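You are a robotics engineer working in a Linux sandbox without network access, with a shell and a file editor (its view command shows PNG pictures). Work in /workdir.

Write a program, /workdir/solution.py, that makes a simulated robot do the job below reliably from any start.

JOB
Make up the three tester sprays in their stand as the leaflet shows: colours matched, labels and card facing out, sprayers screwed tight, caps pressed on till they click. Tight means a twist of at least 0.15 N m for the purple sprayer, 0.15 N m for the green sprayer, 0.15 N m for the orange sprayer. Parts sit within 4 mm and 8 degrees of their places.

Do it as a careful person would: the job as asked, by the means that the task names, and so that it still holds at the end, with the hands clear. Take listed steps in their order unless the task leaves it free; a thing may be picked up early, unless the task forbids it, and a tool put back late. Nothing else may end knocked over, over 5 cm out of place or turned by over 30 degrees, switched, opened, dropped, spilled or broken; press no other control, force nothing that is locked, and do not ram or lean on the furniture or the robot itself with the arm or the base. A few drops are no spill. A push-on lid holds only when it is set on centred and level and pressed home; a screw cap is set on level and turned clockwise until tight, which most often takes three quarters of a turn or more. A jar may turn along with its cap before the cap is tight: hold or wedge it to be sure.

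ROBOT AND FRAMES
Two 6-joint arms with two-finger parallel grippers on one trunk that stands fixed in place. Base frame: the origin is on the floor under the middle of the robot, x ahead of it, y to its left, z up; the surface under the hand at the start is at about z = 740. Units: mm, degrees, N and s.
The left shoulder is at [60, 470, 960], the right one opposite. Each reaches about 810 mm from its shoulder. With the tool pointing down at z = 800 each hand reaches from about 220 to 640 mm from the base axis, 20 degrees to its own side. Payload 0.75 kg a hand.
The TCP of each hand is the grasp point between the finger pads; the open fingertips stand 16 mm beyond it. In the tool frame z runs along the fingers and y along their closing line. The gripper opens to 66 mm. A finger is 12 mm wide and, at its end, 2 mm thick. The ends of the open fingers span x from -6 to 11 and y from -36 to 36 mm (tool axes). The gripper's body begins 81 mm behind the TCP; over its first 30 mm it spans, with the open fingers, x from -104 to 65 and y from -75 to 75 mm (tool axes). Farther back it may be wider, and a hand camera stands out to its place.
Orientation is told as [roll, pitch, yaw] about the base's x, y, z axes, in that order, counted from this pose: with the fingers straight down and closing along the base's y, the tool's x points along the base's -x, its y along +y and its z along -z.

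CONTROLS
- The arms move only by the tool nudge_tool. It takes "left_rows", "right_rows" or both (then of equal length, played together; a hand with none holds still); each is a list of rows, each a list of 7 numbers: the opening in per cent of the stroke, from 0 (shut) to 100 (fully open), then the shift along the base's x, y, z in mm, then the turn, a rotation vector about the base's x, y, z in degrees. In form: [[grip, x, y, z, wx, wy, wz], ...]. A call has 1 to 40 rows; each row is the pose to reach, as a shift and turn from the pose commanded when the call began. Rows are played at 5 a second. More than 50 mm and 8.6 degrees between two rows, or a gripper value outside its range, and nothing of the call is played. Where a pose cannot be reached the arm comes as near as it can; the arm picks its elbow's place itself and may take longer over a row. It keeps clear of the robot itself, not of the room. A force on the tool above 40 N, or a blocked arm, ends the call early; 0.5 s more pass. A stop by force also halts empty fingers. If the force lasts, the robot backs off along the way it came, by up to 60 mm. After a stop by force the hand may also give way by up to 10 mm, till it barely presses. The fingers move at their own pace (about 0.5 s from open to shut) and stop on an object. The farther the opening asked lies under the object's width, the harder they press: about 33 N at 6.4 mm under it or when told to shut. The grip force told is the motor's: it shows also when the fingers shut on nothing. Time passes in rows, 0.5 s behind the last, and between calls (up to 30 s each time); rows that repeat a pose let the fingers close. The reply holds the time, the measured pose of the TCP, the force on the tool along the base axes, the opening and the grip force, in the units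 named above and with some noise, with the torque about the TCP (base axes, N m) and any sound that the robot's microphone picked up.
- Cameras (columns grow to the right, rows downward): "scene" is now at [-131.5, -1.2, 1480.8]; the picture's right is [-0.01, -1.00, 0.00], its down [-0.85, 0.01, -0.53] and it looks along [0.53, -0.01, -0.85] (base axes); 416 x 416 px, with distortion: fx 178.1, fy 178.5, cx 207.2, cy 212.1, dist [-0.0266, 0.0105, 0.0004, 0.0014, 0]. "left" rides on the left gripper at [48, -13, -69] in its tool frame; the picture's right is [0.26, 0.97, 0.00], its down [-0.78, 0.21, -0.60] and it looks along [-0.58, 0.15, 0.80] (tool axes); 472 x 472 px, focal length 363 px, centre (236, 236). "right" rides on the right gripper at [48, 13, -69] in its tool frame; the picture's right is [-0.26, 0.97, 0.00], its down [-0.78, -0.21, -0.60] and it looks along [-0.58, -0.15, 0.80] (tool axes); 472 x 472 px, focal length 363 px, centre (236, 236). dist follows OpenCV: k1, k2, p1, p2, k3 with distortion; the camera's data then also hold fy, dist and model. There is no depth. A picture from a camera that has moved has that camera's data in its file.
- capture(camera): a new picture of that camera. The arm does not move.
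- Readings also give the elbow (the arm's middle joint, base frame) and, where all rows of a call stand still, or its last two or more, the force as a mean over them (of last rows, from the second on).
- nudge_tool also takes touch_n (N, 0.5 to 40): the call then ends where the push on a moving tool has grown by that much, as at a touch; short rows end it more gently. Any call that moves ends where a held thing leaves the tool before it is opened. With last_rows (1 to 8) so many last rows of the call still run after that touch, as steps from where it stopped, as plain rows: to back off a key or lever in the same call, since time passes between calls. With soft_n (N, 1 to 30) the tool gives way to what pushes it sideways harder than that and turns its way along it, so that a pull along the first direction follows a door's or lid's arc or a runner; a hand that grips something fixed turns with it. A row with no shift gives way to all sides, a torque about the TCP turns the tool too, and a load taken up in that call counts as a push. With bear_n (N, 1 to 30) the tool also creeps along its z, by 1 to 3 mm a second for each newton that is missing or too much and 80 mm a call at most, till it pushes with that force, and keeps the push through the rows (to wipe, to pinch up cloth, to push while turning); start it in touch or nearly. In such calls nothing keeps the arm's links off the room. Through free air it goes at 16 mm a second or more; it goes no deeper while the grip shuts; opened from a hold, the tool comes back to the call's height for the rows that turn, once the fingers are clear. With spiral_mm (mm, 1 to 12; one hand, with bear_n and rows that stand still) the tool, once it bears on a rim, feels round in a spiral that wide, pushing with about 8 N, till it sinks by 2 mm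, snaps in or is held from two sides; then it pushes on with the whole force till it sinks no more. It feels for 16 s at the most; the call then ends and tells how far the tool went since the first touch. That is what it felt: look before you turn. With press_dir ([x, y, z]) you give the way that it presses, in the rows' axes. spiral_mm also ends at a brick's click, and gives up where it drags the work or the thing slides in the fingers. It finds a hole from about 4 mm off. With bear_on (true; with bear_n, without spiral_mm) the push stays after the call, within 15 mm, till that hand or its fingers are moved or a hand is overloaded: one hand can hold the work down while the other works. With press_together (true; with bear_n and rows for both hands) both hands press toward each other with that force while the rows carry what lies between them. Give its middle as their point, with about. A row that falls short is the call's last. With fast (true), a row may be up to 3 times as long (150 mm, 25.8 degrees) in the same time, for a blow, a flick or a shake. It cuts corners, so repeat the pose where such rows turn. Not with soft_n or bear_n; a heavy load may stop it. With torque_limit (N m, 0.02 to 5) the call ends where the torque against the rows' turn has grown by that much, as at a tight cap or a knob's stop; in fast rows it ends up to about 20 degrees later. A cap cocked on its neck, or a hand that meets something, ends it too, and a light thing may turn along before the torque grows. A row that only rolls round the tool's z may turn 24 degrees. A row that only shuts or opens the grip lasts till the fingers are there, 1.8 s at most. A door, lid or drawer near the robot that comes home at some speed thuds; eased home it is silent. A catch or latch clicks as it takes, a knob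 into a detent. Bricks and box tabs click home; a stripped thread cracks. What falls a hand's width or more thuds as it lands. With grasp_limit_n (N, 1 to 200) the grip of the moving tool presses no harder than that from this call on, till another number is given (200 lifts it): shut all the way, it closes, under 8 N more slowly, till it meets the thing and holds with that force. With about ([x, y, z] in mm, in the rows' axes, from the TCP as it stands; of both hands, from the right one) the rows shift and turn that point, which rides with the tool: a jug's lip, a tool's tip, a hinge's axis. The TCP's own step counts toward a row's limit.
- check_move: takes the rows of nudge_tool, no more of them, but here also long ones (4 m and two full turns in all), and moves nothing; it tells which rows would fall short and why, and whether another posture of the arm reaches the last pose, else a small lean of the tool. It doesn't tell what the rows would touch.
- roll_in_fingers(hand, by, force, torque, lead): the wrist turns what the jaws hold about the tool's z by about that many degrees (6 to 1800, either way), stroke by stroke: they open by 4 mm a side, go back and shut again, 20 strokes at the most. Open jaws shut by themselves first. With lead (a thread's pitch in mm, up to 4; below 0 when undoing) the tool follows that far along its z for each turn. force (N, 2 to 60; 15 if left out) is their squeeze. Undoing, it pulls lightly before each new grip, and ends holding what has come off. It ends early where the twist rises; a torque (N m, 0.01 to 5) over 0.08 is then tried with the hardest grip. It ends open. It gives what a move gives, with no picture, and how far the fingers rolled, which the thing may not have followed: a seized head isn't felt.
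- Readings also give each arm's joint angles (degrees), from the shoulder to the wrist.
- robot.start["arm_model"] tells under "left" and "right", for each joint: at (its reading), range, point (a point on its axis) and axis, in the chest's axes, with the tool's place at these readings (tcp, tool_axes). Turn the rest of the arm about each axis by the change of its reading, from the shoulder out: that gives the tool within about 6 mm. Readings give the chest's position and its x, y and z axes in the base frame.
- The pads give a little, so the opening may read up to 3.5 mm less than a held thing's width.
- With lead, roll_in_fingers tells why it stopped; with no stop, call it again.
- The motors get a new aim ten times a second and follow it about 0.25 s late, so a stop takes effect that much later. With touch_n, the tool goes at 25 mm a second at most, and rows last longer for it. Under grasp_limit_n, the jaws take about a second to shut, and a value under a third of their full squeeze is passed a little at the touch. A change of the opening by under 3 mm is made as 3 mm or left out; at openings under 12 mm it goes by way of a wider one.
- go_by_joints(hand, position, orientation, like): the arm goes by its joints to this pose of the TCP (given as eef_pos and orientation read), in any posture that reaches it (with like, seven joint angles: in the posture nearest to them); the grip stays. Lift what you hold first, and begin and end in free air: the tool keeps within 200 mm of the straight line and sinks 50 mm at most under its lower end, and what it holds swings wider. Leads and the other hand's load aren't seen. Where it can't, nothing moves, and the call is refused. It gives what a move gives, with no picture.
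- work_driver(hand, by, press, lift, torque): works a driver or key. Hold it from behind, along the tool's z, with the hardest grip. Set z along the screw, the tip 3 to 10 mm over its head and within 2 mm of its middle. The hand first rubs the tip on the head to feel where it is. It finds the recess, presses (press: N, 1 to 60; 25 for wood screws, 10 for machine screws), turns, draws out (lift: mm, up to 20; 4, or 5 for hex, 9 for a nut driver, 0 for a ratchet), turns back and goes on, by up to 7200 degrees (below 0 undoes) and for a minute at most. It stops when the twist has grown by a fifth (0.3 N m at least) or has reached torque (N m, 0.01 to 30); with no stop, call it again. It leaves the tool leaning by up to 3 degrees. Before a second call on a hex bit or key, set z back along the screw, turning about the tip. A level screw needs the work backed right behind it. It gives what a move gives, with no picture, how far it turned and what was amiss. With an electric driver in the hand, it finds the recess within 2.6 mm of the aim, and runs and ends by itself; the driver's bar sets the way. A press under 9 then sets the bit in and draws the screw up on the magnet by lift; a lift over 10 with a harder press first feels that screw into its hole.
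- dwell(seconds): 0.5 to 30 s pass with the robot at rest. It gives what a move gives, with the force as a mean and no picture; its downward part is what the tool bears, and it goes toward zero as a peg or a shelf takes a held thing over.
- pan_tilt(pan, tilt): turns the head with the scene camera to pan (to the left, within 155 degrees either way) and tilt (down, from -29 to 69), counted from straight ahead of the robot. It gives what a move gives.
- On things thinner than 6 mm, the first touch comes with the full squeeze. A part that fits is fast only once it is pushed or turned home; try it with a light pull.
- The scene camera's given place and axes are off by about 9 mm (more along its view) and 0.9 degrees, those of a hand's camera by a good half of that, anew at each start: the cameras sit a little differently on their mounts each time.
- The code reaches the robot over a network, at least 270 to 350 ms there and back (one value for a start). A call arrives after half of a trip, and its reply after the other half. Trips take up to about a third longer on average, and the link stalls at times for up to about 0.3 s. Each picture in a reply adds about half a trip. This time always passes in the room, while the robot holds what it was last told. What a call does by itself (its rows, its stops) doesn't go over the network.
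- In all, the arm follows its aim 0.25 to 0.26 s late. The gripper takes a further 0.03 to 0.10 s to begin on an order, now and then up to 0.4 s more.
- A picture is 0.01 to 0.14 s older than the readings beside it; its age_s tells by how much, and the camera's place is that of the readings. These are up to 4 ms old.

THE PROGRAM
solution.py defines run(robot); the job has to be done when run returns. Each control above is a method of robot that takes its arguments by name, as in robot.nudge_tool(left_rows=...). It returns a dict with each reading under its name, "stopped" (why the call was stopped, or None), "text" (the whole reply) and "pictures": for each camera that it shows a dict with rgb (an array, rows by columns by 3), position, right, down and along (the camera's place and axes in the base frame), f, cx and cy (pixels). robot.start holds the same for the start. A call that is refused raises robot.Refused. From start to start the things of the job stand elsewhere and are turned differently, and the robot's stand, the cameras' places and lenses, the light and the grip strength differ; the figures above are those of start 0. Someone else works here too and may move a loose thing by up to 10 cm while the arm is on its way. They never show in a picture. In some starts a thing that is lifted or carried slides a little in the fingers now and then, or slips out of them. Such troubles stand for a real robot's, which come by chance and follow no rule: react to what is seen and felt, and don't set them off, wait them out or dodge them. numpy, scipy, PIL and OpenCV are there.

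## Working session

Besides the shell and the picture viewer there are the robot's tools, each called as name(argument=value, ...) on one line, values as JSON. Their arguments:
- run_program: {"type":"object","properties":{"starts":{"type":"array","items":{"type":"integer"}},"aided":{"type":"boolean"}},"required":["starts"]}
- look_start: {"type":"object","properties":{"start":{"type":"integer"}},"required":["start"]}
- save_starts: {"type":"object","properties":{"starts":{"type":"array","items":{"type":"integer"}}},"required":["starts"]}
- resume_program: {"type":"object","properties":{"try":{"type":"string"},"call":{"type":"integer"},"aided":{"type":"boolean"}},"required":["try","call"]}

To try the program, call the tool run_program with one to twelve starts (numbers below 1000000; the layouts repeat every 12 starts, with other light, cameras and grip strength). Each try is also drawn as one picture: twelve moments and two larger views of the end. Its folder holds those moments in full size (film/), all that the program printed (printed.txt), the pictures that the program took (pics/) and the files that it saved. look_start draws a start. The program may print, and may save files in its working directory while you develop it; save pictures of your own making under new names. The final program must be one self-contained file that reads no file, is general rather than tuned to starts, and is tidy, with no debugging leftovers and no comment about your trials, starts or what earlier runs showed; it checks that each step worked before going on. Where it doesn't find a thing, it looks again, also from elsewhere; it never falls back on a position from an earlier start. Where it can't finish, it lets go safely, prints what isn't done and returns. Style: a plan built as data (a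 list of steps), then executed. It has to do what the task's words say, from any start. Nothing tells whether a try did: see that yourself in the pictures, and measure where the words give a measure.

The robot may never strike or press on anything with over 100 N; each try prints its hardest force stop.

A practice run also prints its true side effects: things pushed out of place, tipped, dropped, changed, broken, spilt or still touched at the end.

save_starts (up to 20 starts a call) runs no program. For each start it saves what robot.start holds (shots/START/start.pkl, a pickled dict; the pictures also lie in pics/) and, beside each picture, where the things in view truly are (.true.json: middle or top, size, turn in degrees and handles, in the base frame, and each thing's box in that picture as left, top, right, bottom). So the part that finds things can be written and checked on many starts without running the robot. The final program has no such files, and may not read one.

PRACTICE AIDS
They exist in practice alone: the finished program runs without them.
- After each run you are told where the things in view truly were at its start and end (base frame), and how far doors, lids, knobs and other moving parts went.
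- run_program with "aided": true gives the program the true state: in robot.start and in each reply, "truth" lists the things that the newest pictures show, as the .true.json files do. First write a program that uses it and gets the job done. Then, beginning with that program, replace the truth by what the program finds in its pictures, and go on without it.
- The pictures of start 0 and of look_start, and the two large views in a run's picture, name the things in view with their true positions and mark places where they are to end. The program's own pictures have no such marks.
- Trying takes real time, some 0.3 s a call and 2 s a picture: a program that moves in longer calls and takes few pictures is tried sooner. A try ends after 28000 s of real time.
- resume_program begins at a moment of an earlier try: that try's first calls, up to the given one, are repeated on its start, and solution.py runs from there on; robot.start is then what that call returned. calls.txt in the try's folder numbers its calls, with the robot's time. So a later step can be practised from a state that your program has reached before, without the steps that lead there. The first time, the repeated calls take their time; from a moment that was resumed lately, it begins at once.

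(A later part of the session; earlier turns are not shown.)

```bash
cd /workdir && cat src/d_find.py src/e_arm.py
```

```text
# ---------------------------------------------------------- finding things

BENCH_LOW, BENCH_HIGH = np.array([170.0, -680]), np.array([860.0, 380])
ON_TABLE = (4, 4, 0.7, 0.3, 0.3, 6)
ANYHOW = (3, 3, 3, 8, 8, 8)
WIDE = (12, 8, 5, 3, 2, 2)    # pixels that successive rounds of a fit search


def sweep(views, z, cell):
    """The edges that the views agree on in the level plane at z, as complex numbers of twice their angle."""
    size = ((BENCH_HIGH - BENCH_LOW) / cell).astype(int)
    plane = np.array([[cell, 0, BENCH_LOW[0]], [0, cell, BENCH_LOW[1]], [0, 0, z]])
    total, count = np.zeros(size[::-1], np.complex64), np.zeros(size[::-1], np.float32)
    for view in views:
        camera = view.T[:3, :3].T @ (plane - np.outer(view.eye, UP))
        warp = np.array([[view.f, 0, view.centre[0]], [0, view.f, view.centre[1]], [0, 0, 1]]) @ camera
        flat, weight = (cv2.warpPerspective(image, warp, tuple(size), flags=cv2.INTER_LINEAR | cv2.WARP_INVERSE_MAP)
                        for image in (view.channels[GREY] / np.float32(1000), view.clear.astype(np.float32)))
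        depth = np.add.outer(camera[2, 1] * np.arange(size[1]), camera[2, 0] * np.arange(size[0])) + camera[2, 2]
        weight = cv2.erode(weight, None) * np.clip((520 - depth) / 200, 0, 1).astype(np.float32) * (depth > 0)
        slope = cv2.Sobel(flat, -1, 1, 0) + 1j * cv2.Sobel(flat, -1, 0, 1)
        total += weight * slope ** 2 / (abs(slope) ** 2 + 0.2 ** 2)
        count += weight
    return total / (count + 1)


def outline_places(views, shape, levels, yaws, cell=1.5, most=1):
    """Where on the table the shape's edges at these levels show best: a list of (score, pose)."""
    fields, best, turns = [sweep(views, TABLE + level, cell) for level in levels], 0, 0
    for yaw in yaws:
        score = 0
        for level, field in zip(levels, fields):
            edges = shape.edges[(abs(shape.edges[:, 2] - level) < 0.1) & (shape.edges[:, 5] == 0)]
            half = int(norm(edges[:, :2]).max() / cell) + 2
            kernel = np.zeros((2 * half + 1,) * 2, np.complex64)
            column, row = (edges[:, :3] @ rz(yaw).T / cell + half).round().astype(int).T[:2]
            np.add.at(kernel, (row, column), -np.exp(2j * np.radians(heading(edges[:, 3:6]) + yaw)) / len(edges))
            score += sum(cv2.filter2D(part(field).copy(), -1, part(kernel).copy()) for part in (np.real, np.imag))
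        best, turns = np.maximum(best, score / len(levels)), np.where(score / len(levels) > best, yaw, turns)
    peaks = np.argwhere((best == ndimage.maximum_filter(best, int(40 / cell))) & (best > 0))
    places = [(best[r, c], pose([*BENCH_LOW + cell * np.array([c, r]), TABLE], rz(turns[r, c]))) for r, c in peaks]
    return sorted(places, key=lambda place: -place[0])[:most]


def hue_shares(views, points, facing, bodies):
    """For each view that faces the points, the share of them that shows in each hue."""
    shares = np.zeros((len(views), RED + 1))
    for view, share in zip(views, shares):
        if angle(view.eye - points.mean(0), facing) < 80:
            hues = view.pick(view.hues, view.project(points))[view.shows(points, bodies)]
            share += np.bincount(hues, minlength=RED + 1) / len(points)
    return shares


def face_points(x, ys, zs):
    return np.array(list(itertools.product([x], np.linspace(*ys, 6), np.linspace(*zs, 4))))


def read_pockets(views, stand, bodies):
    """The colour of each pocket's label."""
    shares = [hue_shares(views, carry(stand.T, face_points(-29, (y - 20, y + 20), (11, 23))), -stand.T[:3, 0], bodies).sum(0)
              for y in POCKET_YS]
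    return max(itertools.permutations(range(3)), key=lambda order: sum(s[c] for s, c in zip(shares, order)))


def read_label(views, bottle, bodies):
    """Gives the bottle its colour and turn if a face shows a label with white round it, and tells whether one does."""
    evidence = np.zeros((4, 3))
    turned = bottle.T @ pose(R=rz(np.arange(4) * 90.0))
    places = carry(turned, face_points(-21, (-15, 15), (29, 61)))
    margins = carry(turned, np.r_[face_points(-21, (-12, 12), (6, 18)), face_points(-14, (-10, 10), (73, 80))])
    for view in views:
        shown = view.shows(places.reshape(-1, 3), [b for b in bodies if b is not bottle]).reshape(4, -1)
        shown = shown * np.clip(4 * np.sum(unit(view.eye - places.mean(1)) * -turned[:, :3, 0], 1) - 0.5, 0, 1)[:, None]
        tints, round_it = (view.pick(view.tints, view.project(points)) for points in (places, margins))
        for colour in range(3):
            plain = ((round_it == colour) & view.frames(view.project(margins))).mean(1) < 0.2
            evidence[:, colour] += plain * (shown * ((tints == colour) - 0.3)).mean(1)
    face, colour = np.unravel_index(evidence.argmax(), evidence.shape)
    if evidence.max() > 0.15:
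        bottle.T, bottle.colour, bottle.shape = turned[face], int(colour), SHAPES["bottle", colour]
    return evidence.max() > 0.15


def unexplained(view, colour, bodies):
    """Masks of a colour's pixels, and of the pixels that no known thing of that colour accounts for."""
    fresh = view.clear.copy()
    for body in bodies:
        if colour in body.shape.edges[:, 6]:
            edges = body.shape.edges[body.shape.edges[:, 6] == colour]
            points = carry(body.T, edges[:, :3])
            if ((points - view.eye) @ view.T[:3, 2]).min() > 10 and view.shows(points, [body], body.shape).any():
                hull = cv2.convexHull(view.project(points).round().astype(np.int32))
                cv2.fillConvexPoly(fresh, hull, 0)
                cv2.polylines(fresh, [hull], True, 0, 5)
    return (view.hues == colour) & (fresh > 0), fresh > 0


def colour_spots(views, masks, bodies):
    """Places where blobs of several views meet, the best attested first."""
    blobs = []
    for k, (view, (mask, _)) in enumerate(zip(views, masks)):
        closed = cv2.morphologyEx(mask.astype(np.uint8), cv2.MORPH_CLOSE, np.ones((5, 5)))
        _, _, stats, centres = cv2.connectedComponentsWithStats(closed)
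        blobs += [(k, area / view.f ** 2, *view.eye, *view.rays(centre))
                  for area, centre in zip(stats[1:, 4], centres[1:]) if area > 40]
    blobs = np.reshape(blobs, (-1, 8))
    a, b = (blobs[k] for k in np.nonzero(blobs[:, :1] < blobs[:, 0]))
    base, cosine = b[:, 2:5] - a[:, 2:5], np.sum(a[:, 5:] * b[:, 5:], 1)
    on_a, on_b = np.sum(base * a[:, 5:], 1), np.sum(base * b[:, 5:], 1)
    far_a, far_b = np.array([on_a - cosine * on_b, cosine * on_a - on_b]) / np.maximum(1 - cosine ** 2, 1e-6)
    p, q = a[:, 2:5] + far_a[:, None] * a[:, 5:], b[:, 2:5] + far_b[:, None] * b[:, 5:]
    areas, points = np.array([a[:, 1] * far_a ** 2, b[:, 1] * far_b ** 2]), (p + q) / 2
    points = points[(norm(p - q) < 10) & (cosine < 0.992) & (np.minimum(far_a, far_b) > 50) & (areas.min(0) > 120)
                    & (areas.max(0) < 2600) & (abs(points[:, 2] - TABLE - 75) < 75)
                    & (points[:, :2] > BENCH_LOW).all(1) & (points[:, :2] < BENCH_HIGH).all(1)]
    spots = []
    while len(points):
        near = norm(points[:, None] - points) < 7
        spot = points[near[near.sum(1).argmax()]].mean(0)
        points = points[norm(points - spot) > 14]
        ball = spot + 5 * np.r_[np.eye(3), -np.eye(3)]
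        shown = np.array([v.pick(m[0], v.project(ball)).mean() for v, m in zip(views, masks)
                          if v.pick(m[1], v.project(ball)).all() and v.shows(spot[None], bodies).all()])
        if (shown > 0.3).sum() >= 2 and shown.mean() > 0.4:
            spots.append(spot)
    return spots


class Silhouettes:
    """Rays of the nearest views round a spot, and which of them show the colour."""

    def __init__(self, views, masks, bodies, spot):
        origins, rays, coloured = [], [], []
        grid = np.stack(np.meshgrid(*[np.linspace(-33, 33, 25)] * 2), -1).reshape(-1, 2)
        for view, (mask, fresh) in sorted(zip(views, masks), key=lambda pair: norm(pair[0].eye - spot)):
            points = spot + grid @ along(view.eye - spot)[:, :2].T
            pixels = view.project(points)
            keep = view.pick(fresh, pixels) & (norm(grid) < 34)
            if len(rays) < 6 and view.pick(mask, pixels)[norm(grid) < 10].mean() > 0.25:
                keep[keep] = view.shows(points[keep], bodies)
                origins.append(points[keep] - spot)
                rays.append(unit(points[keep] - view.eye))
                coloured.append(view.pick(mask, pixels[keep]))
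        self.spot = spot
        self.origins, self.rays = (np.concatenate(x + [np.zeros((0, 3))]).astype(np.float32) for x in (origins, rays))
        self.coloured = np.concatenate(coloured + [np.zeros(0, bool)])

    def overlap(self, shape, places, axes):
        """Intersection over union with the coloured part of a round shape, for each of its poses."""
        places, axes = (places - self.spot).astype(np.float32), axes.astype(np.float32)
        height = axes @ self.origins.T - np.sum(places * axes, 1)[:, None]
        climb = axes @ self.rays.T + np.float32(1e-7)
        A = np.maximum(1 - climb ** 2, np.float32(1e-6))
        mid = (places @ self.rays.T - np.sum(self.origins * self.rays, 1) + height * climb) / A
        passing = (np.sum(self.origins ** 2, 1) - 2 * places @ self.origins.T + np.sum(places ** 2, 1)[:, None]
                   - height ** 2) / A - mid ** 2
        first = {True: np.float32(np.inf), False: np.float32(np.inf)}
        for _, _, radius, low, high, channel in shape.limbs:
            half = np.sqrt(np.maximum(radius ** 2 / A - passing, 0))
            ends = (low - height) / climb, (high - height) / climb
            enter, leave = np.maximum(mid - half, np.minimum(*ends)), np.minimum(mid + half, np.maximum(*ends))
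            first[channel == GREY] = np.minimum(first[channel == GREY], np.where(enter < leave, enter, np.inf))
        painted = first[False] < first[True]
        return (painted & self.coloured).sum(1) / np.maximum((painted | self.coloured).sum(1), 1)

    def best_pose(self, shape):
        """The overlap and the pose that a random search ends with."""
        rng = np.random.default_rng(0)
        axes = unit(np.r_[[UP] * 3, rng.normal(size=(90, 3)), rz(np.arange(0, 360, 20.0))[..., 0]])
        centres = self.spot + np.outer(np.r_[6, 12, np.zeros(len(axes) - 2)], UP)
        for shift, turn in ((2.5, 0.25), (1.6, 0.16), (1.0, 0.1), (0.6, 0.05), (0, 0)):
            scores = self.overlap(shape, centres - shape.waist * axes, axes)
            best = np.argsort(-scores)[:5]
            spread = np.r_[0, np.ones(13)][:, None, None]
            centres = (centres[best] + spread * shift * rng.normal(size=(14, 5, 3))).reshape(-1, 3)
            axes = unit(axes[best] + spread * turn * rng.normal(size=(14, 5, 3))).reshape(-1, 3)
        return scores.max(), pose(centres[0] - shape.waist * axes[0], along(axes[0]))


def end_for_end(part):
    """The round part turned over, with its coloured part in the same place."""
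    return part.at(part.T @ pose(2 * part.shape.waist * UP, rx(180)))


def looks_reversed(views, cap, bodies):
    """Whether the views show the cap's dark hollow at the end that is taken for its top, or none at the other."""
    votes, around = 0.0, rz(np.arange(0, 360, 20.0))[..., 0]
    for view, (height, side) in itertools.product(views, ((0, -1), (25, 1))):
        inner, rim = (carry(cap.T, around * radius + height * UP) for radius in (5, 11.5))
        facing = side * unit(view.eye - inner.mean(0)) @ cap.axis
        if facing > 0.2 and view.shows(inner, [b for b in bodies if b is not cap]).all():
            light = view.rgb.sum(2)
            dimmed = 1 - np.median(view.pick(light, view.project(inner))) / (1 + np.percentile(view.pick(light, view.project(rim)), 70))
            votes += side * facing * np.clip(dimmed - 0.27, -0.2, 0.2) / norm(view.eye - cap.p)
    return votes > 0 if votes else cap.axis[2] < -0.5


def guess_round_parts(views, colour, kinds, bodies):
    """What the views may show of these kinds and this colour besides the known bodies: (merit, part), best first."""
    masks = [unexplained(v, colour, bodies) for v in views]
    guesses = []
    for spot in colour_spots(views, masks, bodies)[:25]:
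        silhouettes = Silhouettes(views, masks, bodies, spot)
        for kind in kinds:
            overlap, T = silhouettes.best_pose(SHAPES[kind, colour])
            part = Body(kind, colour, T)
            if overlap > 0.62:
                ways = [part] if kind == "cap" else [part, end_for_end(part)]
                guesses += [(overlap + fit(way, views, bodies, ANYHOW), way) for way in ways]
    best = []
    for merit, part in sorted(guesses, key=lambda guess: -guess[0]):
        if all(part.kind != b.kind and b.shape.distance(carry(inv(b.T), [part.core]))[0] > 3 for _, b in best):
            best.append((merit, end_for_end(part) if part.kind == "cap" and looks_reversed(views, part, bodies) else part))
    return best


def find_fixture(views, kind, level, yaws, bodies):
    """The best fitting thing of this kind that stands on the table, and how well it fits."""
    found = [Body(kind, None, T) for _, T in outline_places(views, SHAPES[kind, None], [level], yaws, most=5)]
    scores = [fit(body, views, bodies, ON_TABLE) for body in found]
    return found[np.argmax(scores)], max(scores)


def find_card(views, bodies):
    """The card in its foot: how well the two fit, the foot and the card."""
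    found = []
    for outline, T in outline_places(views, SHAPES["foot", None], (2.8, 24), np.arange(0, 180, 4.0), most=4):
        foot = Body("foot", None, T)
        merit = outline + fit(foot, views, bodies, ON_TABLE, WIDE[1:])
        for card in (Body("card", None, foot.T @ pose(FOOT_FLOOR * UP, rz(turn))) for turn in (0, 180)):
            score = fit(card, views, bodies + [foot], (1, 2, 1, 0.5, 3, 1))
            red = hue_shares(views, carry(card.T, face_points(-1, (-45, 45), (30, 52))), -card.T[:3, 0], bodies)[:, RED]
            found.append((merit + score + min(red.max(), 0.3), foot, card))
    return max(found, key=lambda entry: entry[0])


def standing_bottles(views):
    """Poses at which the views may show an upright bottle."""
    places = outline_places(views, SHAPES["bottle", None], [NECK_TOP], [0], cell=1.0, most=8)
    return [T @ pose(R=rz(turn)) for score, T in places for turn in (0, 30, 60) if score > 0.36]


def lying_outline(middles, eye, yaw):
    """For bottles that lie at these places: points of the outline seen from eye, and its normals there."""
    ahead, aside, rays = rz(yaw)[:, 0], rz(yaw)[:, 1], unit(middles - eye)
    lines = [(ahead, side, (-26, -17, -8, 0, 8, 17, 26), [0, 12.3, 12.3], 8.7) for side in (-1, 1)]
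    lines += [(ahead, side, (47, 54), [0, 0, 0], 11.3) for side in (-1, 1)]
    lines += [(across, 0, (-10, 0, 10), [26.3, 12.3, 12.3], 8.7) for across in (aside, UP)]
    for way, side, stops, halves, radius in lines:
        normals = unit(np.cross(way, rays))
        normals *= side or -np.sign(normals @ ahead)[:, None]
        touch = middles + radius * normals + (np.sign((normals @ rz(yaw)).round(6)) * halves) @ rz(yaw).T
        yield touch + np.multiply.outer(stops, way)[:, None], normals


def lying_bottles(views, bodies, cell=4.0):
    """Poses at which the views may show a bottle on its side."""
    grid = np.stack(np.meshgrid(*map(np.arange, BENCH_LOW, BENCH_HIGH, (cell, cell)), [TABLE + 21]), -1)[:, :, 0]
    yaws, count = np.arange(0, 360, 9.0), np.zeros(grid.shape[:2])
    scores = np.zeros((len(yaws), *count.shape), np.float32)
    for view in views:
        grey, bare = view.channels[GREY] / np.float32(1000), cv2.erode(view.bare(bodies, 1), np.ones((7, 7)))
        slope = cv2.Sobel(grey, -1, 1, 0) + 1j * cv2.Sobel(grey, -1, 0, 1)
        field = ndimage.gaussian_filter(bare * slope ** 2 / (abs(slope) ** 2 + 0.12 ** 2), 2)
        seen = (view.pick(bare, view.project(grid)) > 0) & (norm(grid - view.eye) < 430)
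        count += seen
        for yaw, score in zip(yaws, scores):
            for points, normals in lying_outline(grid[seen], view.eye, yaw):
                turn = unit(normals @ view.T[:3, :2]) @ [1, -1j]
                score[seen] += (view.pick(field, view.project(points)).sum(0) * turn ** 2).real
    best = scores.max(0) / (count + 1) * (count > 1)
    peaks = np.argwhere((best == ndimage.maximum_filter(best, 5)) & (best > 0))
    return [pose(grid[r, c], rz(yaws[scores[:, r, c].argmax()] + turn) @ ry(90)) @ pose(-35 * UP)
            for r, c in sorted(peaks, key=lambda peak: -best[tuple(peak)])[:8] for turn in (0, 180)]


def find_bottles(views, bodies, places):
    """The bottles that the views show at some of these poses: (score, bottle), best first, with the labels not yet read."""
    bottles = [Body("bottle", None, T) for T in places]
    bottles = [bottle for bottle in bottles if all(b.shape.distance(carry(inv(b.T), [bottle.core]))[0] > 12 for b in bodies)]
    scores = [fit(bottle, views, bodies, (3, 3, 0.7, 0.3, 0.3, 15), WIDE[1:]) for bottle in bottles]
    found = []
    for score, bottle in sorted(zip(scores, bottles), key=lambda pair: -pair[0]):
        if all(norm(b.core - bottle.core) > 36 for _, b in found):
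            found.append((score, bottle))
    return found


class Clutter:
    """The distance to what is no part of the job: the leaflet, and any ground that is not seen to be bare."""
    LOW, CELL, SIZE = np.array([100.0, -760, TABLE]), 10.0, (90, 152, 45)

    def __init__(self, views, cloud, bodies):
        cells = self.LOW + self.CELL * np.moveaxis(np.indices(self.SIZE), 0, -1)
        depth, aside = self.leaflet(cloud, cells)
        filled = (np.maximum(depth, aside) < 0) & (cells[..., 2] < TABLE + 290)
        bold, unseen = self.ground(views, cells[:, :, 2:5], bodies)
        bold = ndimage.binary_opening(bold.all(2) & (np.maximum(depth, aside)[:, :, 2] > 30), np.ones((2, 2)))
        unseen = ndimage.binary_opening(unseen.all(2), np.ones((5, 5)))
        heights = np.maximum.reduce([150 * ndimage.binary_dilation(bold), 110 * (cells[:, :, 0, 0] < 170),
                                     unseen * np.where(cells[:, :, 0, 0] > 620, 330, 150 * (cells[:, :, 0, 0] > 300))])
        filled |= cells[..., 2] < TABLE + heights[..., None]
        self.field = ndimage.distance_transform_edt(~filled, self.CELL) - self.CELL / 2

    @staticmethod
    def ground(views, cells, bodies):
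        """Which cells look dark or vivid from nearly everywhere, and which are in no picture."""
        votes, seen, framed = np.zeros((3,) + cells.shape[:-1])
        for view in views:
            pixels, bare = view.project(cells), view.bare(bodies, 4)
            framed += view.pick(view.clear, pixels)
            seen += view.pick(bare, pixels)
            votes += view.pick(bare * view.bold, pixels)
        return (votes >= 2) & (votes > 0.65 * seen), framed == 0

    @staticmethod
    def leaflet(cloud, cells):
        """How far the cells lie before the leaning board that bears most features, and beside it."""
        cloud = cloud[cloud[:, 2] > TABLE + 15]
        picks = cloud[np.random.default_rng(0).integers(len(cloud), size=(600, 3))]
        normals = unit(np.cross(picks[:, 1] - picks[:, 0], picks[:, 2] - picks[:, 0]))
        on = (abs(np.einsum("kni,ki->kn", cloud - picks[:, :1], normals)) < 3) & (abs(abs(normals[:, 2:]) - 0.4) < 0.25)
        points = cloud[on[on.sum(1).argmax()]]
        middle = points.mean(0)
        normal = np.linalg.svd(points - middle)[2][2]
        level = unit(np.cross(UP, normal))
        spread, across = np.sort((points - middle) @ level), (cells - middle) @ level
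        ends = np.percentile(max(np.split(spread, np.flatnonzero(np.diff(spread) > 45) + 1), key=len), (1, 99))
        return (cells - middle) @ normal * np.sign(normal[2]), np.maximum(ends[0] - across, across - ends[1]) - 35

    def distance(self, points):
        return ndimage.map_coordinates(self.field, ((points - self.LOW) / self.CELL).T, order=1, mode="nearest")


# -------------------------------------------------------------------- arms

OPEN = 66.0
PARKED = np.array([0.0, -20, 110, 0, 90, 0])


def sag(hand, q):
    """How far the joints rest below their aim, for each row of joint angles."""
    def heights(angles):
        elbow, wrist, T = links(hand, angles)
        return np.stack([elbow[..., 2], wrist[..., 2], T[..., 2, 3]], -1)

    levers = np.degrees(heights(q[..., None, :] + 0.01 * np.eye(6)) - heights(q)[..., None, :]) / 10
    return np.sum(levers * [[0, 0, 0], [1.01, 1.22, 0.74], [0, 1.96, 0], [0, 0, 2.48], [0, 0, 1.96], [0, 0, 0]], -1)


def stiction(sags):
    """How far the aim must lead a joint to move it."""
    return [0.3, 0.13, 0.28, 0.15, 0.13, 0.33] + abs(sags) * [0, 0.52, 0.37, 0, 0, 0]


def subdivide(hand, path, pace):
    """The path of joint angles in steps that one row may make."""
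    rows = [path[0]]
    for a, b in zip(path, path[1:]):
        T = forward(hand, np.linspace(a, b, 11))
        steps = offset(T[1:], T[:-1]) * 10 / pace
        rows += list(np.linspace(a, b, int(max(norm(steps[:, :3]).max() / 34, norm(steps[:, 3:]).max() / 6)) + 2)[1:])
    return np.array(rows)


class Arm:
    """Moves one arm along true poses, making up for its sag and friction."""
    COMPLIANCE = np.array([0.3, 0.3, 0.3, 1.0, 1.0, 2.0])    # degrees for each N m

    def __init__(self, robot, hand, calibration):
        self.robot, self.hand, self.calibration = robot, hand, calibration
        self.opening, self.tweak, self.sounds = OPEN, np.zeros(6), []
        self.read(robot.start)
        self.aim, self.bias, self.trust = self.q + sag(hand, self.q), np.zeros(6), 0

    def read(self, reply):
        R = Rotation.from_euler("xyz", reply[self.hand + "_orientation"], degrees=True).as_matrix()
        self.q = inverse(self.hand, pose(reply[self.hand + "_eef_pos"], R * [-1, 1, -1])) + self.tweak
        self.gap, self.squeeze = reply[self.hand + "_finger_gap"], reply[self.hand + "_grasp_force"]
        self.force, self.torque = np.array(reply[self.hand + "_ft_force"]), np.array(reply[self.hand + "_ft_torque"])
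        self.sounds.append(str(reply.get("heard", "")))

    @property
    def T(self):
        return self.calibration.tool(self.hand, self.q)

    @property
    def parked(self):
        return abs(self.q - PARKED).max() < 6

    def angles(self, T):
        return self.calibration.angles(self.hand, T)

    def bodies(self, q):
        """The arm as an obstacle, at these joint angles."""
        elbow, wrist, _ = links(self.hand, q)
        tool = self.calibration.tool(self.hand, q)
        limbs = [Body("limb", None, pose(a, along(b - a)), LIMB) for a, b in ((SHOULDER[self.hand], elbow), (elbow, wrist))]
        return finger_bodies(tool, self.gap) + [Body("palm", None, tool, PALM)] + limbs

    def reset(self, q):
        """Goes to these joint angles by an absolute order, after which the aim is known exactly."""
        aim, side = q + sag(self.hand, q), SIDE[self.hand]
        T = forward(self.hand, aim)
        angles = Rotation.from_matrix(T[:3, :3] * [-1, 1, -1]).as_euler("xyz", degrees=True)
        like = np.insert(q * [side, 1, 1, side, 1, side], 2, 0)
        try:
            self.read(self.robot.go_by_joints(hand=self.hand, position=T[:3, 3].tolist(), orientation=angles.tolist(),
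                                              like=like.tolist()))
            self.aim, self.trust = aim, 3
        except self.robot.Refused:
            self.aim, self.trust = self.q + sag(self.hand, self.q), 0
        self.bias = np.zeros(6)

    def give_way(self, why):
        self.reset(self.q)
        raise Trouble(f"the {self.hand} arm {why}")

    def play(self, aims, **options):
        """Sends these joint aims as rows, and tells whether a torque limit ended them."""
        aims = subdivide(self.hand, [self.aim, *aims], 1.38)[1:]
        for first in range(0, len(aims), 25):
            some = aims[first:first + 25]
            twists = offset(forward(self.hand, some), forward(self.hand, self.aim))
            rows = np.c_[np.full(len(some), 100 * self.opening / OPEN), twists].tolist()
            reply = self.robot.nudge_tool(**{self.hand + "_rows": rows}, **options)
            self.read(reply)
            self.aim = some[-1]
            if "torque_limit" in options and "torque" in (reply["stopped"] or ""):
                twist = self.torque
                self.reset(self.q)
                self.torque = twist
                return True
            if reply["stopped"] or "out of reach" in reply["text"]:
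                self.give_way(reply["stopped"] or "fell short")
        return False

    def follow(self, path, pace=1.0, push=None, **options):
        """Goes through these joint angles; push is a force and torque (N, N m) to bear at the same time."""
        rows = subdivide(self.hand, [self.q, *path], pace)
        moves, sags = np.diff(rows, axis=0), sag(self.hand, rows)
        ways = np.clip(np.r_[moves[:1], moves] / 0.04, -1, 1)
        aims = rows + sags + ways * stiction(sags) + self.bias
        if push is not None:
            J = jacobian(self.hand, rows[-1])
            aims[1:] += self.COMPLIANCE * (np.degrees(J[:3].T @ push[:3]) / 1000 + J[3:].T @ push[3:])
        if self.play(aims, **options):
            return True
        lag = norm(self.T[:3, 3] - self.calibration.tool(self.hand, rows[-1])[:3, 3])
        if lag > 30:
            self.give_way("did not get there")
        if push is None and lag < 4 + 8 / (1 + self.trust):
            self.trust = min(self.trust + 1, 4)
            self.bias += (abs(moves[-1]) > 0.1) * np.clip(rows[-1] - self.q, -0.6, 0.6) / self.trust
        return False

    def line(self, T, step=12.0, **options):
        """Goes straight to a pose."""
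        start = self.T
        twist = offset(T, start)
        count = int(max(norm(twist[:3]) / step, norm(twist[3:]) / 5)) + 1
        path = self.angles(np.array([nudged(start, twist * (k + 1) / count) for k in range(count)]))
        if leeway(path).min() < -3:
            raise Trouble(f"the {self.hand} arm cannot reach there")
        self.follow(path, **options)

    def settle(self, T, within=0.7, point=(0, 0, 0), tries=4):
        """Goes to a pose, and corrects till a point of the tool is that near its place."""
        for _ in range(tries):
            self.line(T)
            if norm(carry(self.T, point) - carry(T, point)) < within:
                break

    def jaws(self, opening, force=200):
        self.opening = opening
        rest = self.q + sag(self.hand, self.q) + self.bias
        self.play(np.tile(rest, (3 if opening else 6, 1)), grasp_limit_n=force)

    def look(self):
        view = View(self.hand, self.robot.capture(camera=self.hand)["pictures"][self.hand], self.gap)
        self.tweak, self.q = self.tweak + view.q - self.q, view.q
        self.calibration.pose_view(view)
        return view
```

```bash
cd /workdir && cat src/f_plan.py
```

```text
# ---------------------------------------------------------------- planning

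PAD = np.array([3.2, 0, 15.4])    # the middle between the fingertips, in the tool frame
BACK_OFF = 36.0
NEAR, FAR = (165, 215, 280), (280, 340)    # distances of the camera for a close look and for a wide one
ROUND = ("cartridge", "sprayer", "cap")


def finger_balls():
    rows = []
    for back in (0, 3, 6.5, 10.5, 15, 20, 26, 33, 41, 50, 60, 72, 86):
        wide = min(back, 65)
        xs, ys = np.linspace(-1.2 - 0.358 * wide, 8.6 + 0.202 * wide, 4), np.linspace(0.099 * wide, 2 + 0.437 * wide, 3)
        rows += [(x, y, 15.4 - back, 0.05 * back) for x in xs for y in ys if x in xs[[0, 3]] or y != ys[1]]
    return np.array(rows)


FINGER_BALLS = finger_balls()
BODY_BALLS = np.array([(x, y, -91, 14) for x in (-12, 5) for y in range(-66, 67, 22)]
                      + [(x, 0, -107, 27) for x in (-45, -65, -88)] + [(53.5, y, -82, 17) for y in (-12, 12)]
                      + [(28, 0, -98, 18), (0, -25, -122, 30), (0, 25, -122, 30), (0, 0, -160, 40), (0, 0, -200, 42)], float)


def hand_balls(gap):
    """Balls (x, y, z, radius in the tool frame) that cover the gripper."""
    finger = FINGER_BALLS + [0, gap / 2, 0, 0]
    return np.r_[finger, finger * [1, -1, 1, 1], BODY_BALLS]


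def part_balls(part):
    """Balls (in the part's frame) that roughly fill it."""
    balls = []
    for block in part.shape.blocks:
        radius = min(max(block[3:6].min(), 2.5), 11)
        spans = np.maximum(block[3:6] - radius, 0)
        grid = itertools.product(*(np.linspace(-s, s, int(np.ceil(2 * s / max(radius, 6))) + 1) for s in spans))
        balls += [(*block[:3] + point, radius) for point in grid]
    return np.array(balls)


class Grasps:
    """The ways to hold a kind of part. Along the second axis of poses lie those that its symmetry makes alike."""
    SECTIONS = {    # height on the part, width there, reaches of the fingertips past that place, cost
        "bottle": [(85, 22, (7,), 0), (40, 42, (7,), 0), (56, 42, (7,), 0.4), (22, 42, (7,), 2)],
        "cartridge": [(40.5, 21.2, (3, 6), 0), (26, 14.3, (3,), 2)],
        "sprayer": [(13, 30.8, (3, 8), 0), (18, 30.8, (7,), 0.2), (5, 30.8, (5,), 0.4), (-15, 3.6, (6,), 5),
                    (-40, 3.6, (6,), 7)],
        "cap": [(15, 25.5, (3, 8), 0), (8, 25.5, (5,), 0.5)]}

    def __init__(self, kind):
        leans, turns = np.arange(-170.0, 181, 10), np.arange(0, 360.0, 15)
        if kind == "card":
            ways = [(pose([0, y, 48], rz(turn) @ ry(180 - lean)), 1, 8, abs(y) / 40)
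                    for y in (-40, -20, 0, 20, 40) for turn in (90, -90) for lean in leans if abs(lean) < 85]
            turns = np.zeros(1)
        else:
            ways = [(pose(height * UP, ry(180 - lean)), width, reach, cost + (reach < 4) * 0.7)
                    for height, width, reaches, cost in self.SECTIONS[kind] for reach in reaches for lean in leans]
        poses = np.array([T @ pose(reach * UP - PAD) for T, _, reach, _ in ways])
        self.widths, self.costs = np.array([(width, cost) for _, width, _, cost in ways]).T
        self.poses = pose(R=rz(turns)) @ poses[:, None]
        if kind == "bottle":
            self.poses = self.poses.reshape(-1, 1, 4, 4)
            self.widths, self.costs = np.repeat(self.widths, len(turns)), np.repeat(self.costs, len(turns))
            flat = (self.widths < 30) | (abs(self.poses[:, 0, :2, 1]).max(1) > 0.999)
            self.poses, self.widths, self.costs = self.poses[flat], self.widths[flat], self.costs[flat]
        shape = SHAPES[kind, None if kind == "card" else 0]
        for k, (T, width) in enumerate(zip(self.poses[:, 0], self.widths)):
            balls = hand_balls(width + 3)
            if (shape.distance(carry(T, balls[:, :3])) - balls[:, 3] * (balls[:, 2] < -25)).min() < 1.2:
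                self.costs[k] = np.inf


GRASPS = {kind: Grasps(kind) for kind in ("bottle", "cartridge", "sprayer", "cap", "card")}
LIFT = {"bottle": 40, "cartridge": 48, "sprayer": 85, "cap": 32, "card": 36}
TOPMOST = {"bottle": 90, "cartridge": 42, "sprayer": 22, "cap": 23}    # the highest place for a grip
Leg = collections.namedtuple("Leg", "cost hand first last width place")    # first, last: the grasp at both ends


def brink(spots):
    """The cost of setting something down so near the table's front edge."""
    return np.maximum(340 - spots[..., 0], 0) / 18


class Planner:
    """Chooses grasps, ways and viewpoints that keep clear of what is on the bench."""

    def __init__(self, calibration, bodies, clutter, floor=TABLE - 3):
        self.calibration, self.bodies, self.clutter, self.floor = calibration, bodies, clutter, floor

    def beside(self, bodies):
        return Planner(self.calibration, self.bodies + bodies, self.clutter, self.floor)

    def without(self, bodies):
        return Planner(self.calibration, [b for b in self.bodies if b not in bodies], self.clutter, self.floor)

    @contextlib.contextmanager
    def keeping_high(self):
        """Keeps the hands above things whose places are not known."""
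        floor, self.floor = self.floor, TABLE + 68
        try:
            yield
        finally:
            self.floor = floor

    def room(self, T, balls, skip=(), most=30.0):
        """For each pose, how far these balls stay from all else. The table and the stand may be brushed."""
        points = carry(T.reshape(-1, 4, 4), balls[:, :3]).reshape(-1, 3)
        radii = np.resize(balls[:, 3], len(points))
        room = np.minimum(points[:, 2] - self.floor, self.clutter.distance(points)) - radii
        for body in self.bodies:
            if body not in skip:
                near = np.flatnonzero(norm(points - body.middle) < body.radius + radii + most)
                local = carry(inv(body.T), points[near])
                close = np.maximum(body.shape.bounds[0] - local, local - body.shape.bounds[1]).max(1) < radii[near] + most
                near, apart = near[close], body.shape.distance(local[close]) + (body.kind == "stand")
                room[near] = np.minimum(room[near], apart - radii[near])
        return np.minimum(room.reshape(*T.shape[:-2], len(balls)).min(-1), most)

    def forearm_room(self, hand, q):
        elbow, wrist, _ = links(hand, q)
        return self.room(pose([wrist + share * (elbow - wrist) for share in (0.2, 0.45, 0.7, 1)]), np.array([[0, 0, 0, 34.0]])).min(0)

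    def access(self, hand, T, width, lift, skip):
        """The cost of holding something with the tool at each of these poses; infinite where it cannot be done.

        With skip None, only the table counts as an obstacle.
        """
        balls, cost = hand_balls(width + 9), np.full(len(T), np.inf)
        ok = np.flatnonzero((T[:, 2, 2] < 0.05) & (norm(T[:, :3, 3] - HAND * T[:, :3, 2] - SHOULDER[hand]) < 615))
        room = np.minimum((T[ok, 2, :3] @ balls[:, :3].T - balls[:, 3]).min(1) + T[ok, 2, 3] - TABLE + 3, 14)
        ok, room = ok[room > 1.5], room[room > 1.5]
        stops = np.array([T[ok], T[ok] @ pose(-BACK_OFF * UP), shifted(T[ok], lift * UP)])
        q = self.calibration.angles(hand, stops)
        spare = np.where(np.ptp(q, axis=0).max(1) < 50, leeway(q).min(0), -1)
        for back in (0, BACK_OFF / 2, BACK_OFF) if skip is not None else ():
            alive = (room > 1.5) & (spare > 2)
            room[alive] = np.minimum(room[alive], self.room(stops[0, alive] @ pose(-back * UP), balls, skip, 14))
        if skip is not None:
            room = np.minimum(room, self.forearm_room(hand, q[0]))
        tilt = angle(T[ok, :3, 2], -UP)
        cost[ok] = np.where((room > 1.5) & (spare > 2), 12 / room.clip(1) + 8 / spare.clip(1) + (tilt / 55) ** 2
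                            + (T[ok, 2, 1] / 0.4) ** 2 + abs(q[0, :, 5]) / 250, np.inf)
        return cost

    def grasp_costs(self, part, place, skip):
        """Costs by hand, way and turn of holding the part at this place."""
        grasps, lift = GRASPS[part.kind], LIFT[part.kind] if place[2, 3] > TABLE + 3 and place[2, 2] > 0.5 else 25
        costs = np.full((2,) + grasps.poses.shape[:2], np.inf)
        for hand, cost in zip(HANDS, costs):
            for width in np.unique(grasps.widths):
                ways = (grasps.widths == width) & np.isfinite(grasps.costs)
                T = (place @ grasps.poses[ways]).reshape(-1, 4, 4)
                cost[ways] = self.access(hand, T, width, lift, skip).reshape(-1, cost.shape[1])
        return costs + grasps.costs[:, None] / 2

    def free_spots(self, part, count):
        """Places on the table with room round them, spread out, those nearest to both arms first."""
        spots = np.array(list(itertools.product(range(270, 640, 20), range(-500, 300, 20), [TABLE])))
        room = self.room(pose(spots), np.array([[0, 0, 90, 0.0], [0, 0, 60, 0], [0, 0, 130, 0]]), [part], 90)
        flat = pose(spots + 87 * UP)
        room = np.minimum(room, self.room(flat, np.array([[0, 0, 0, 0.0]]), [part], 90))
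        for body in self.bodies:
            if body is not part:
                room = np.minimum(room, body.shape.distance(carry(inv(body.T), spots + 12 * UP)))
        worth = np.where(room > 42, room.clip(0, 75) * 3 - norm(spots[:, :2] - [340, 0]) - 20 * brink(spots), -np.inf)
        chosen = []
        while len(chosen) < count and worth.max() > -np.inf:
            chosen.append(spots[worth.argmax()])
            worth[norm(spots - chosen[-1]) < 50 + 15 * len(chosen)] = -np.inf
        return chosen

    def rests(self, part):
        """Poses at which the part may be put down on its way."""
        if part.kind == "card":
            return [b.T @ pose(FOOT_FLOOR * UP, rz(turn)) for b in self.bodies if b.kind == "foot" for turn in (0, 180)]
        rests = []
        for spot in self.free_spots(part, 6):
            if part.kind != "sprayer":
                rests += [pose(spot, rz(turn)) for turn in (range(0, 360, 45) if part.kind == "bottle" else [0])]
            if part.kind == "sprayer" or part.axis[2] < 0.7:
                lying = pose(part.shape.blocks[:, 3].max() * UP, ry(90)) @ pose(-part.shape.blocks[0, 2] * UP)
                rests += [pose(spot, rz(turn)) @ lying @ pose(R=rz(roll)) for turn in range(0, 360, 60)
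                          for roll in range(0, 360 if part.kind == "bottle" else 1, 90)]
        balls = part_balls(part)
        return [rest for rest in rests if self.room(shifted(rest, 8 * UP), balls, [part]) > 6]

    def best_rest(self, part, hand, grasp, width):
        """The rest that suits this grasp best, and the tool's pose there."""
        rests = np.reshape(self.rests(part), (-1, 1, 4, 4))
        poses = rests @ pose(R=rz(np.arange(0, 360 if part.kind in ROUND else 1, 15.0))) @ grasp
        poses = poses.reshape(-1, 4, 4)
        costs = self.access(hand, poses, width, 25, [part]) + brink(poses[:, :3, 3])
        if costs.min(initial=np.inf) == np.inf:
            return None
        return rests[costs.argmin() * len(rests) // len(poses), 0], poses[costs.argmin()]

    def route(self, part, goal):
        """The first leg of the cheapest way to the goal or, with no goal, to a rest (upright, for a bottle)."""
        places = [part.T] + [goal] * (goal is not None)
        costs = [self.grasp_costs(part, T, [part]) for T in places]
        checked = set(range(len(places)))
        if costs[0].min() < np.inf and (goal is None or (costs[0].min(2) + costs[1].min(2)).min() > 12):
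            places += self.rests(part)
            costs += [self.grasp_costs(part, T, None) for T in places[len(costs):]]
        ends = [T is goal or goal is None and (part.kind != "bottle" or T[2, 2] > 0.9) for T in places]
        while True:
            best = np.array([c.min(2).ravel() for c in costs])
            legs = np.array([(b + best).min(1) for b in best]) + 3 + brink(np.array(places)[:, :3, 3])
            legs[:, 0] = np.inf
            left = np.where(ends, 0, np.inf)
            for _ in range(3):
                left = np.minimum(left, (legs + left).min(1))
            stops = [(legs[0] + left).argmin()]
            while 0 < left[stops[-1]] < np.inf:
                stops.append((legs[stops[-1]] + left).argmin())
            if checked.issuperset(stops):
                break
            for k in set(stops) - checked:
                costs[k] = self.grasp_costs(part, places[k], [part])
                checked.add(k)
        to, grasps = stops[0], GRASPS[part.kind]
        hand, way = np.unravel_index((best[0] + best[to]).argmin(), costs[0].shape[:2])
        first, last = (grasps.poses[way, costs[k][hand, way].argmin()] for k in (0, to))
        return Leg(legs[0, to] + left[to], HANDS[hand], first, last, grasps.widths[way], places[to])

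    def last_resort(self, part):
        """The roomiest grasp of all, be it shallow or slanting, for a part that no regular one reaches."""
        height, width, _, _ = Grasps.SECTIONS[part.kind][0]
        rng, balls, best = np.random.default_rng(0), hand_balls(width + 7), Leg(np.inf, *[None] * 5)
        limits = np.array([[-200, -200, -22, height], [200, 200, 22, TOPMOST[part.kind]]])    # turn, lean, slant, height
        for hand in HANDS:
            ways = rng.uniform(*limits, (12000, 4))
            for spread in 0.75 ** np.arange(7):
                turn, lean, slant, level = ways.T
                grasps = pose(np.outer(level, UP), rz(turn) @ ry(180 - lean) @ rx(slant)) @ pose(4 * UP - PAD)
                T = part.T @ grasps
                stops = np.array([T, T @ pose(-BACK_OFF * UP), shifted(T, 35 * UP)])
                q = self.calibration.angles(hand, stops)
                ok = np.flatnonzero((leeway(q).min(0) > 2) & (np.ptp(q, axis=0).max(1) < 50) & (T[:, 2, 2] < 0))[:700]
                room = self.room(stops[:, ok], balls, [part], 8).min(0)
                cost = 8 - room + abs(slant[ok]) / 10 + (level[ok] - height) / 8
                order = np.argsort(cost)[:15]
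                if len(ok) and room[order[0]] > -3 and cost.min() < best.cost:
                    best = Leg(cost.min(), hand, grasps[ok[order[0]]], None, width, None)
                ways = (ways[ok[order]] + spread * rng.normal(0, (8, 6, 5, 2), (25, len(order), 4))).reshape(-1, 4).clip(*limits)
                if not len(ways):
                    break
        return best

    def stroke(self, sprayer):
        """The hand and its grasps, five degrees apart, for the best clockwise stroke on the collar."""
        best = (np.inf, None, None)
        for hand, lean in itertools.product(HANDS, (0, 10, 20, 30, 40, 50, 60, -30, -45)):
            grasps = pose(R=rz(np.arange(540, 0, -5.0))) @ pose(11 * UP, ry(180 - lean)) @ pose(6 * UP - PAD)
            cost = self.access(hand, sprayer.T @ grasps, 35, 10, [sprayer])
            spin = self.calibration.angles(hand, sprayer.T @ grasps)[:, 5]
            for count, first in itertools.product((11, 16, 21, 26), range(72)):
                span = slice(first, first + count)
                value = cost[span].max() + 100 / count + 100 * (abs(np.diff(spin[span])).max() > 30)
                if value < best[0]:
                    best = (value, hand, grasps[span])
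        if best[0] > 100:
            raise Trouble(f"no hand can turn the {sprayer}")
        return best[1:]

    def poke(self, cap):
        """The hand and its pose for pressing on the middle of the cap's top with shut fingers."""
        poses = cap.T @ np.array([pose(25 * UP, rz(turn) @ ry(180 - lean)) @ pose(-PAD - [np.sign(lean) * 4.9, 0, 0])
                                  for turn in range(0, 360, 15) for lean in range(0, 61, 10)])
        costs = np.array([self.access(hand, poses, 0, 20, [cap]) for hand in HANDS])
        if not np.isfinite(costs.min()):
            raise Trouble(f"no hand can press the {cap}")
        hand, best = np.unravel_index(costs.argmin(), costs.shape)
        return HANDS[hand], inv(cap.T) @ poses[best]

    def way(self, hand, start, end, balls, skip=()):
        """Joint angles to go through from start to end with these balls on the tool, and whether that way is clear."""
        def raised(q, by):
            return np.clip(q - by * np.array([0, 1, -0.35, 0, -0.65, 0]), JOINT_LOW + 1, JOINT_HIGH - 1)

        lifts = (0, 6, 13, 22, 34)
        paths = [[start, raised(start, a), raised(end, b), end] for a in lifts for b in lifts]
        paths += [[start, raised(start, a), np.r_[start[0], PARKED[1:]], np.r_[end[0], PARKED[1:]], raised(end, a), end]
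                  for a in lifts[1:4]]
        worth = []
        for path in paths:
            rows = subdivide(hand, path, 0.6)
            T = self.calibration.tool(hand, rows)
            room = np.minimum(self.room(T, balls, skip), self.forearm_room(hand, rows))
            steps = norm(np.diff(T[:, :3, 3], axis=0))
            gone = np.r_[0, np.cumsum(steps)]
            wanted = np.minimum(28, np.minimum(room[0] + 0.25 * gone, room[-1] + 0.25 * (gone[-1] - gone)) - 2)
            worth.append((min(0, (room - wanted).min()), -len(T), room[1:-1].min(initial=30) - min(room[0], room[-1], 4)))
        best = max(range(len(paths)), key=lambda k: worth[k])
        return paths[best][1:], worth[best][2] > -3

    def viewpoint(self, part, points, arms, taken, facing=None, far=NEAR):
        """The hand and joint angles for a good look at the points, from another side than the eyes already taken."""
        target, best = points.mean(0), (-np.inf, None, None)
        eyes = np.array([target + rz(turn) @ ry(90 - height)[:, 2] * distance for turn in range(0, 360, 20)
                         for height in (25, 40, 55, 72) for distance in far])
        others = [b for b in self.bodies if b is not part and norm(b.middle - target) < b.radius + 200]
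        worth = np.array([np.mean(~np.any([b.shape.hides(carry(inv(b.T), points), carry(inv(b.T), eye)) for b in others]
                                          + [self.clutter.distance(points + 0.2 * (eye - points)) < 0], 0)) for eye in eyes])
        worth -= norm(eyes - target) / 600 + sum(np.exp(-(angle(eyes - target, eye - target) / 35) ** 2) for eye in taken)
        if facing is not None:
            worth += 1.5 * np.minimum(unit(eyes - target) @ facing, 0.7)
        for hand, arm in arms.items():
            T = np.array([[aim_camera(hand, eye, target, spin) for spin in (0, 70, -70, 140, -140)] for eye in eyes])
            q = self.calibration.angles(hand, T)
            value = np.where(leeway(q) > 5, worth[:, None] - abs(q - arm.q).max(-1) / 400, -np.inf)
            value -= 0.15 * arm.parked
            for k in zip(*np.unravel_index(np.argsort(-value, axis=None)[:150], value.shape)):
                if value[k] > best[0] and min(self.room(T[k], hand_balls(OPEN)), self.forearm_room(hand, q[k])) > 24:
                    best = (value[k], hand, q[k])
        if best[1] is None:
            raise Trouble(f"there is no way to look at the {part}")
        return best[1:]
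```

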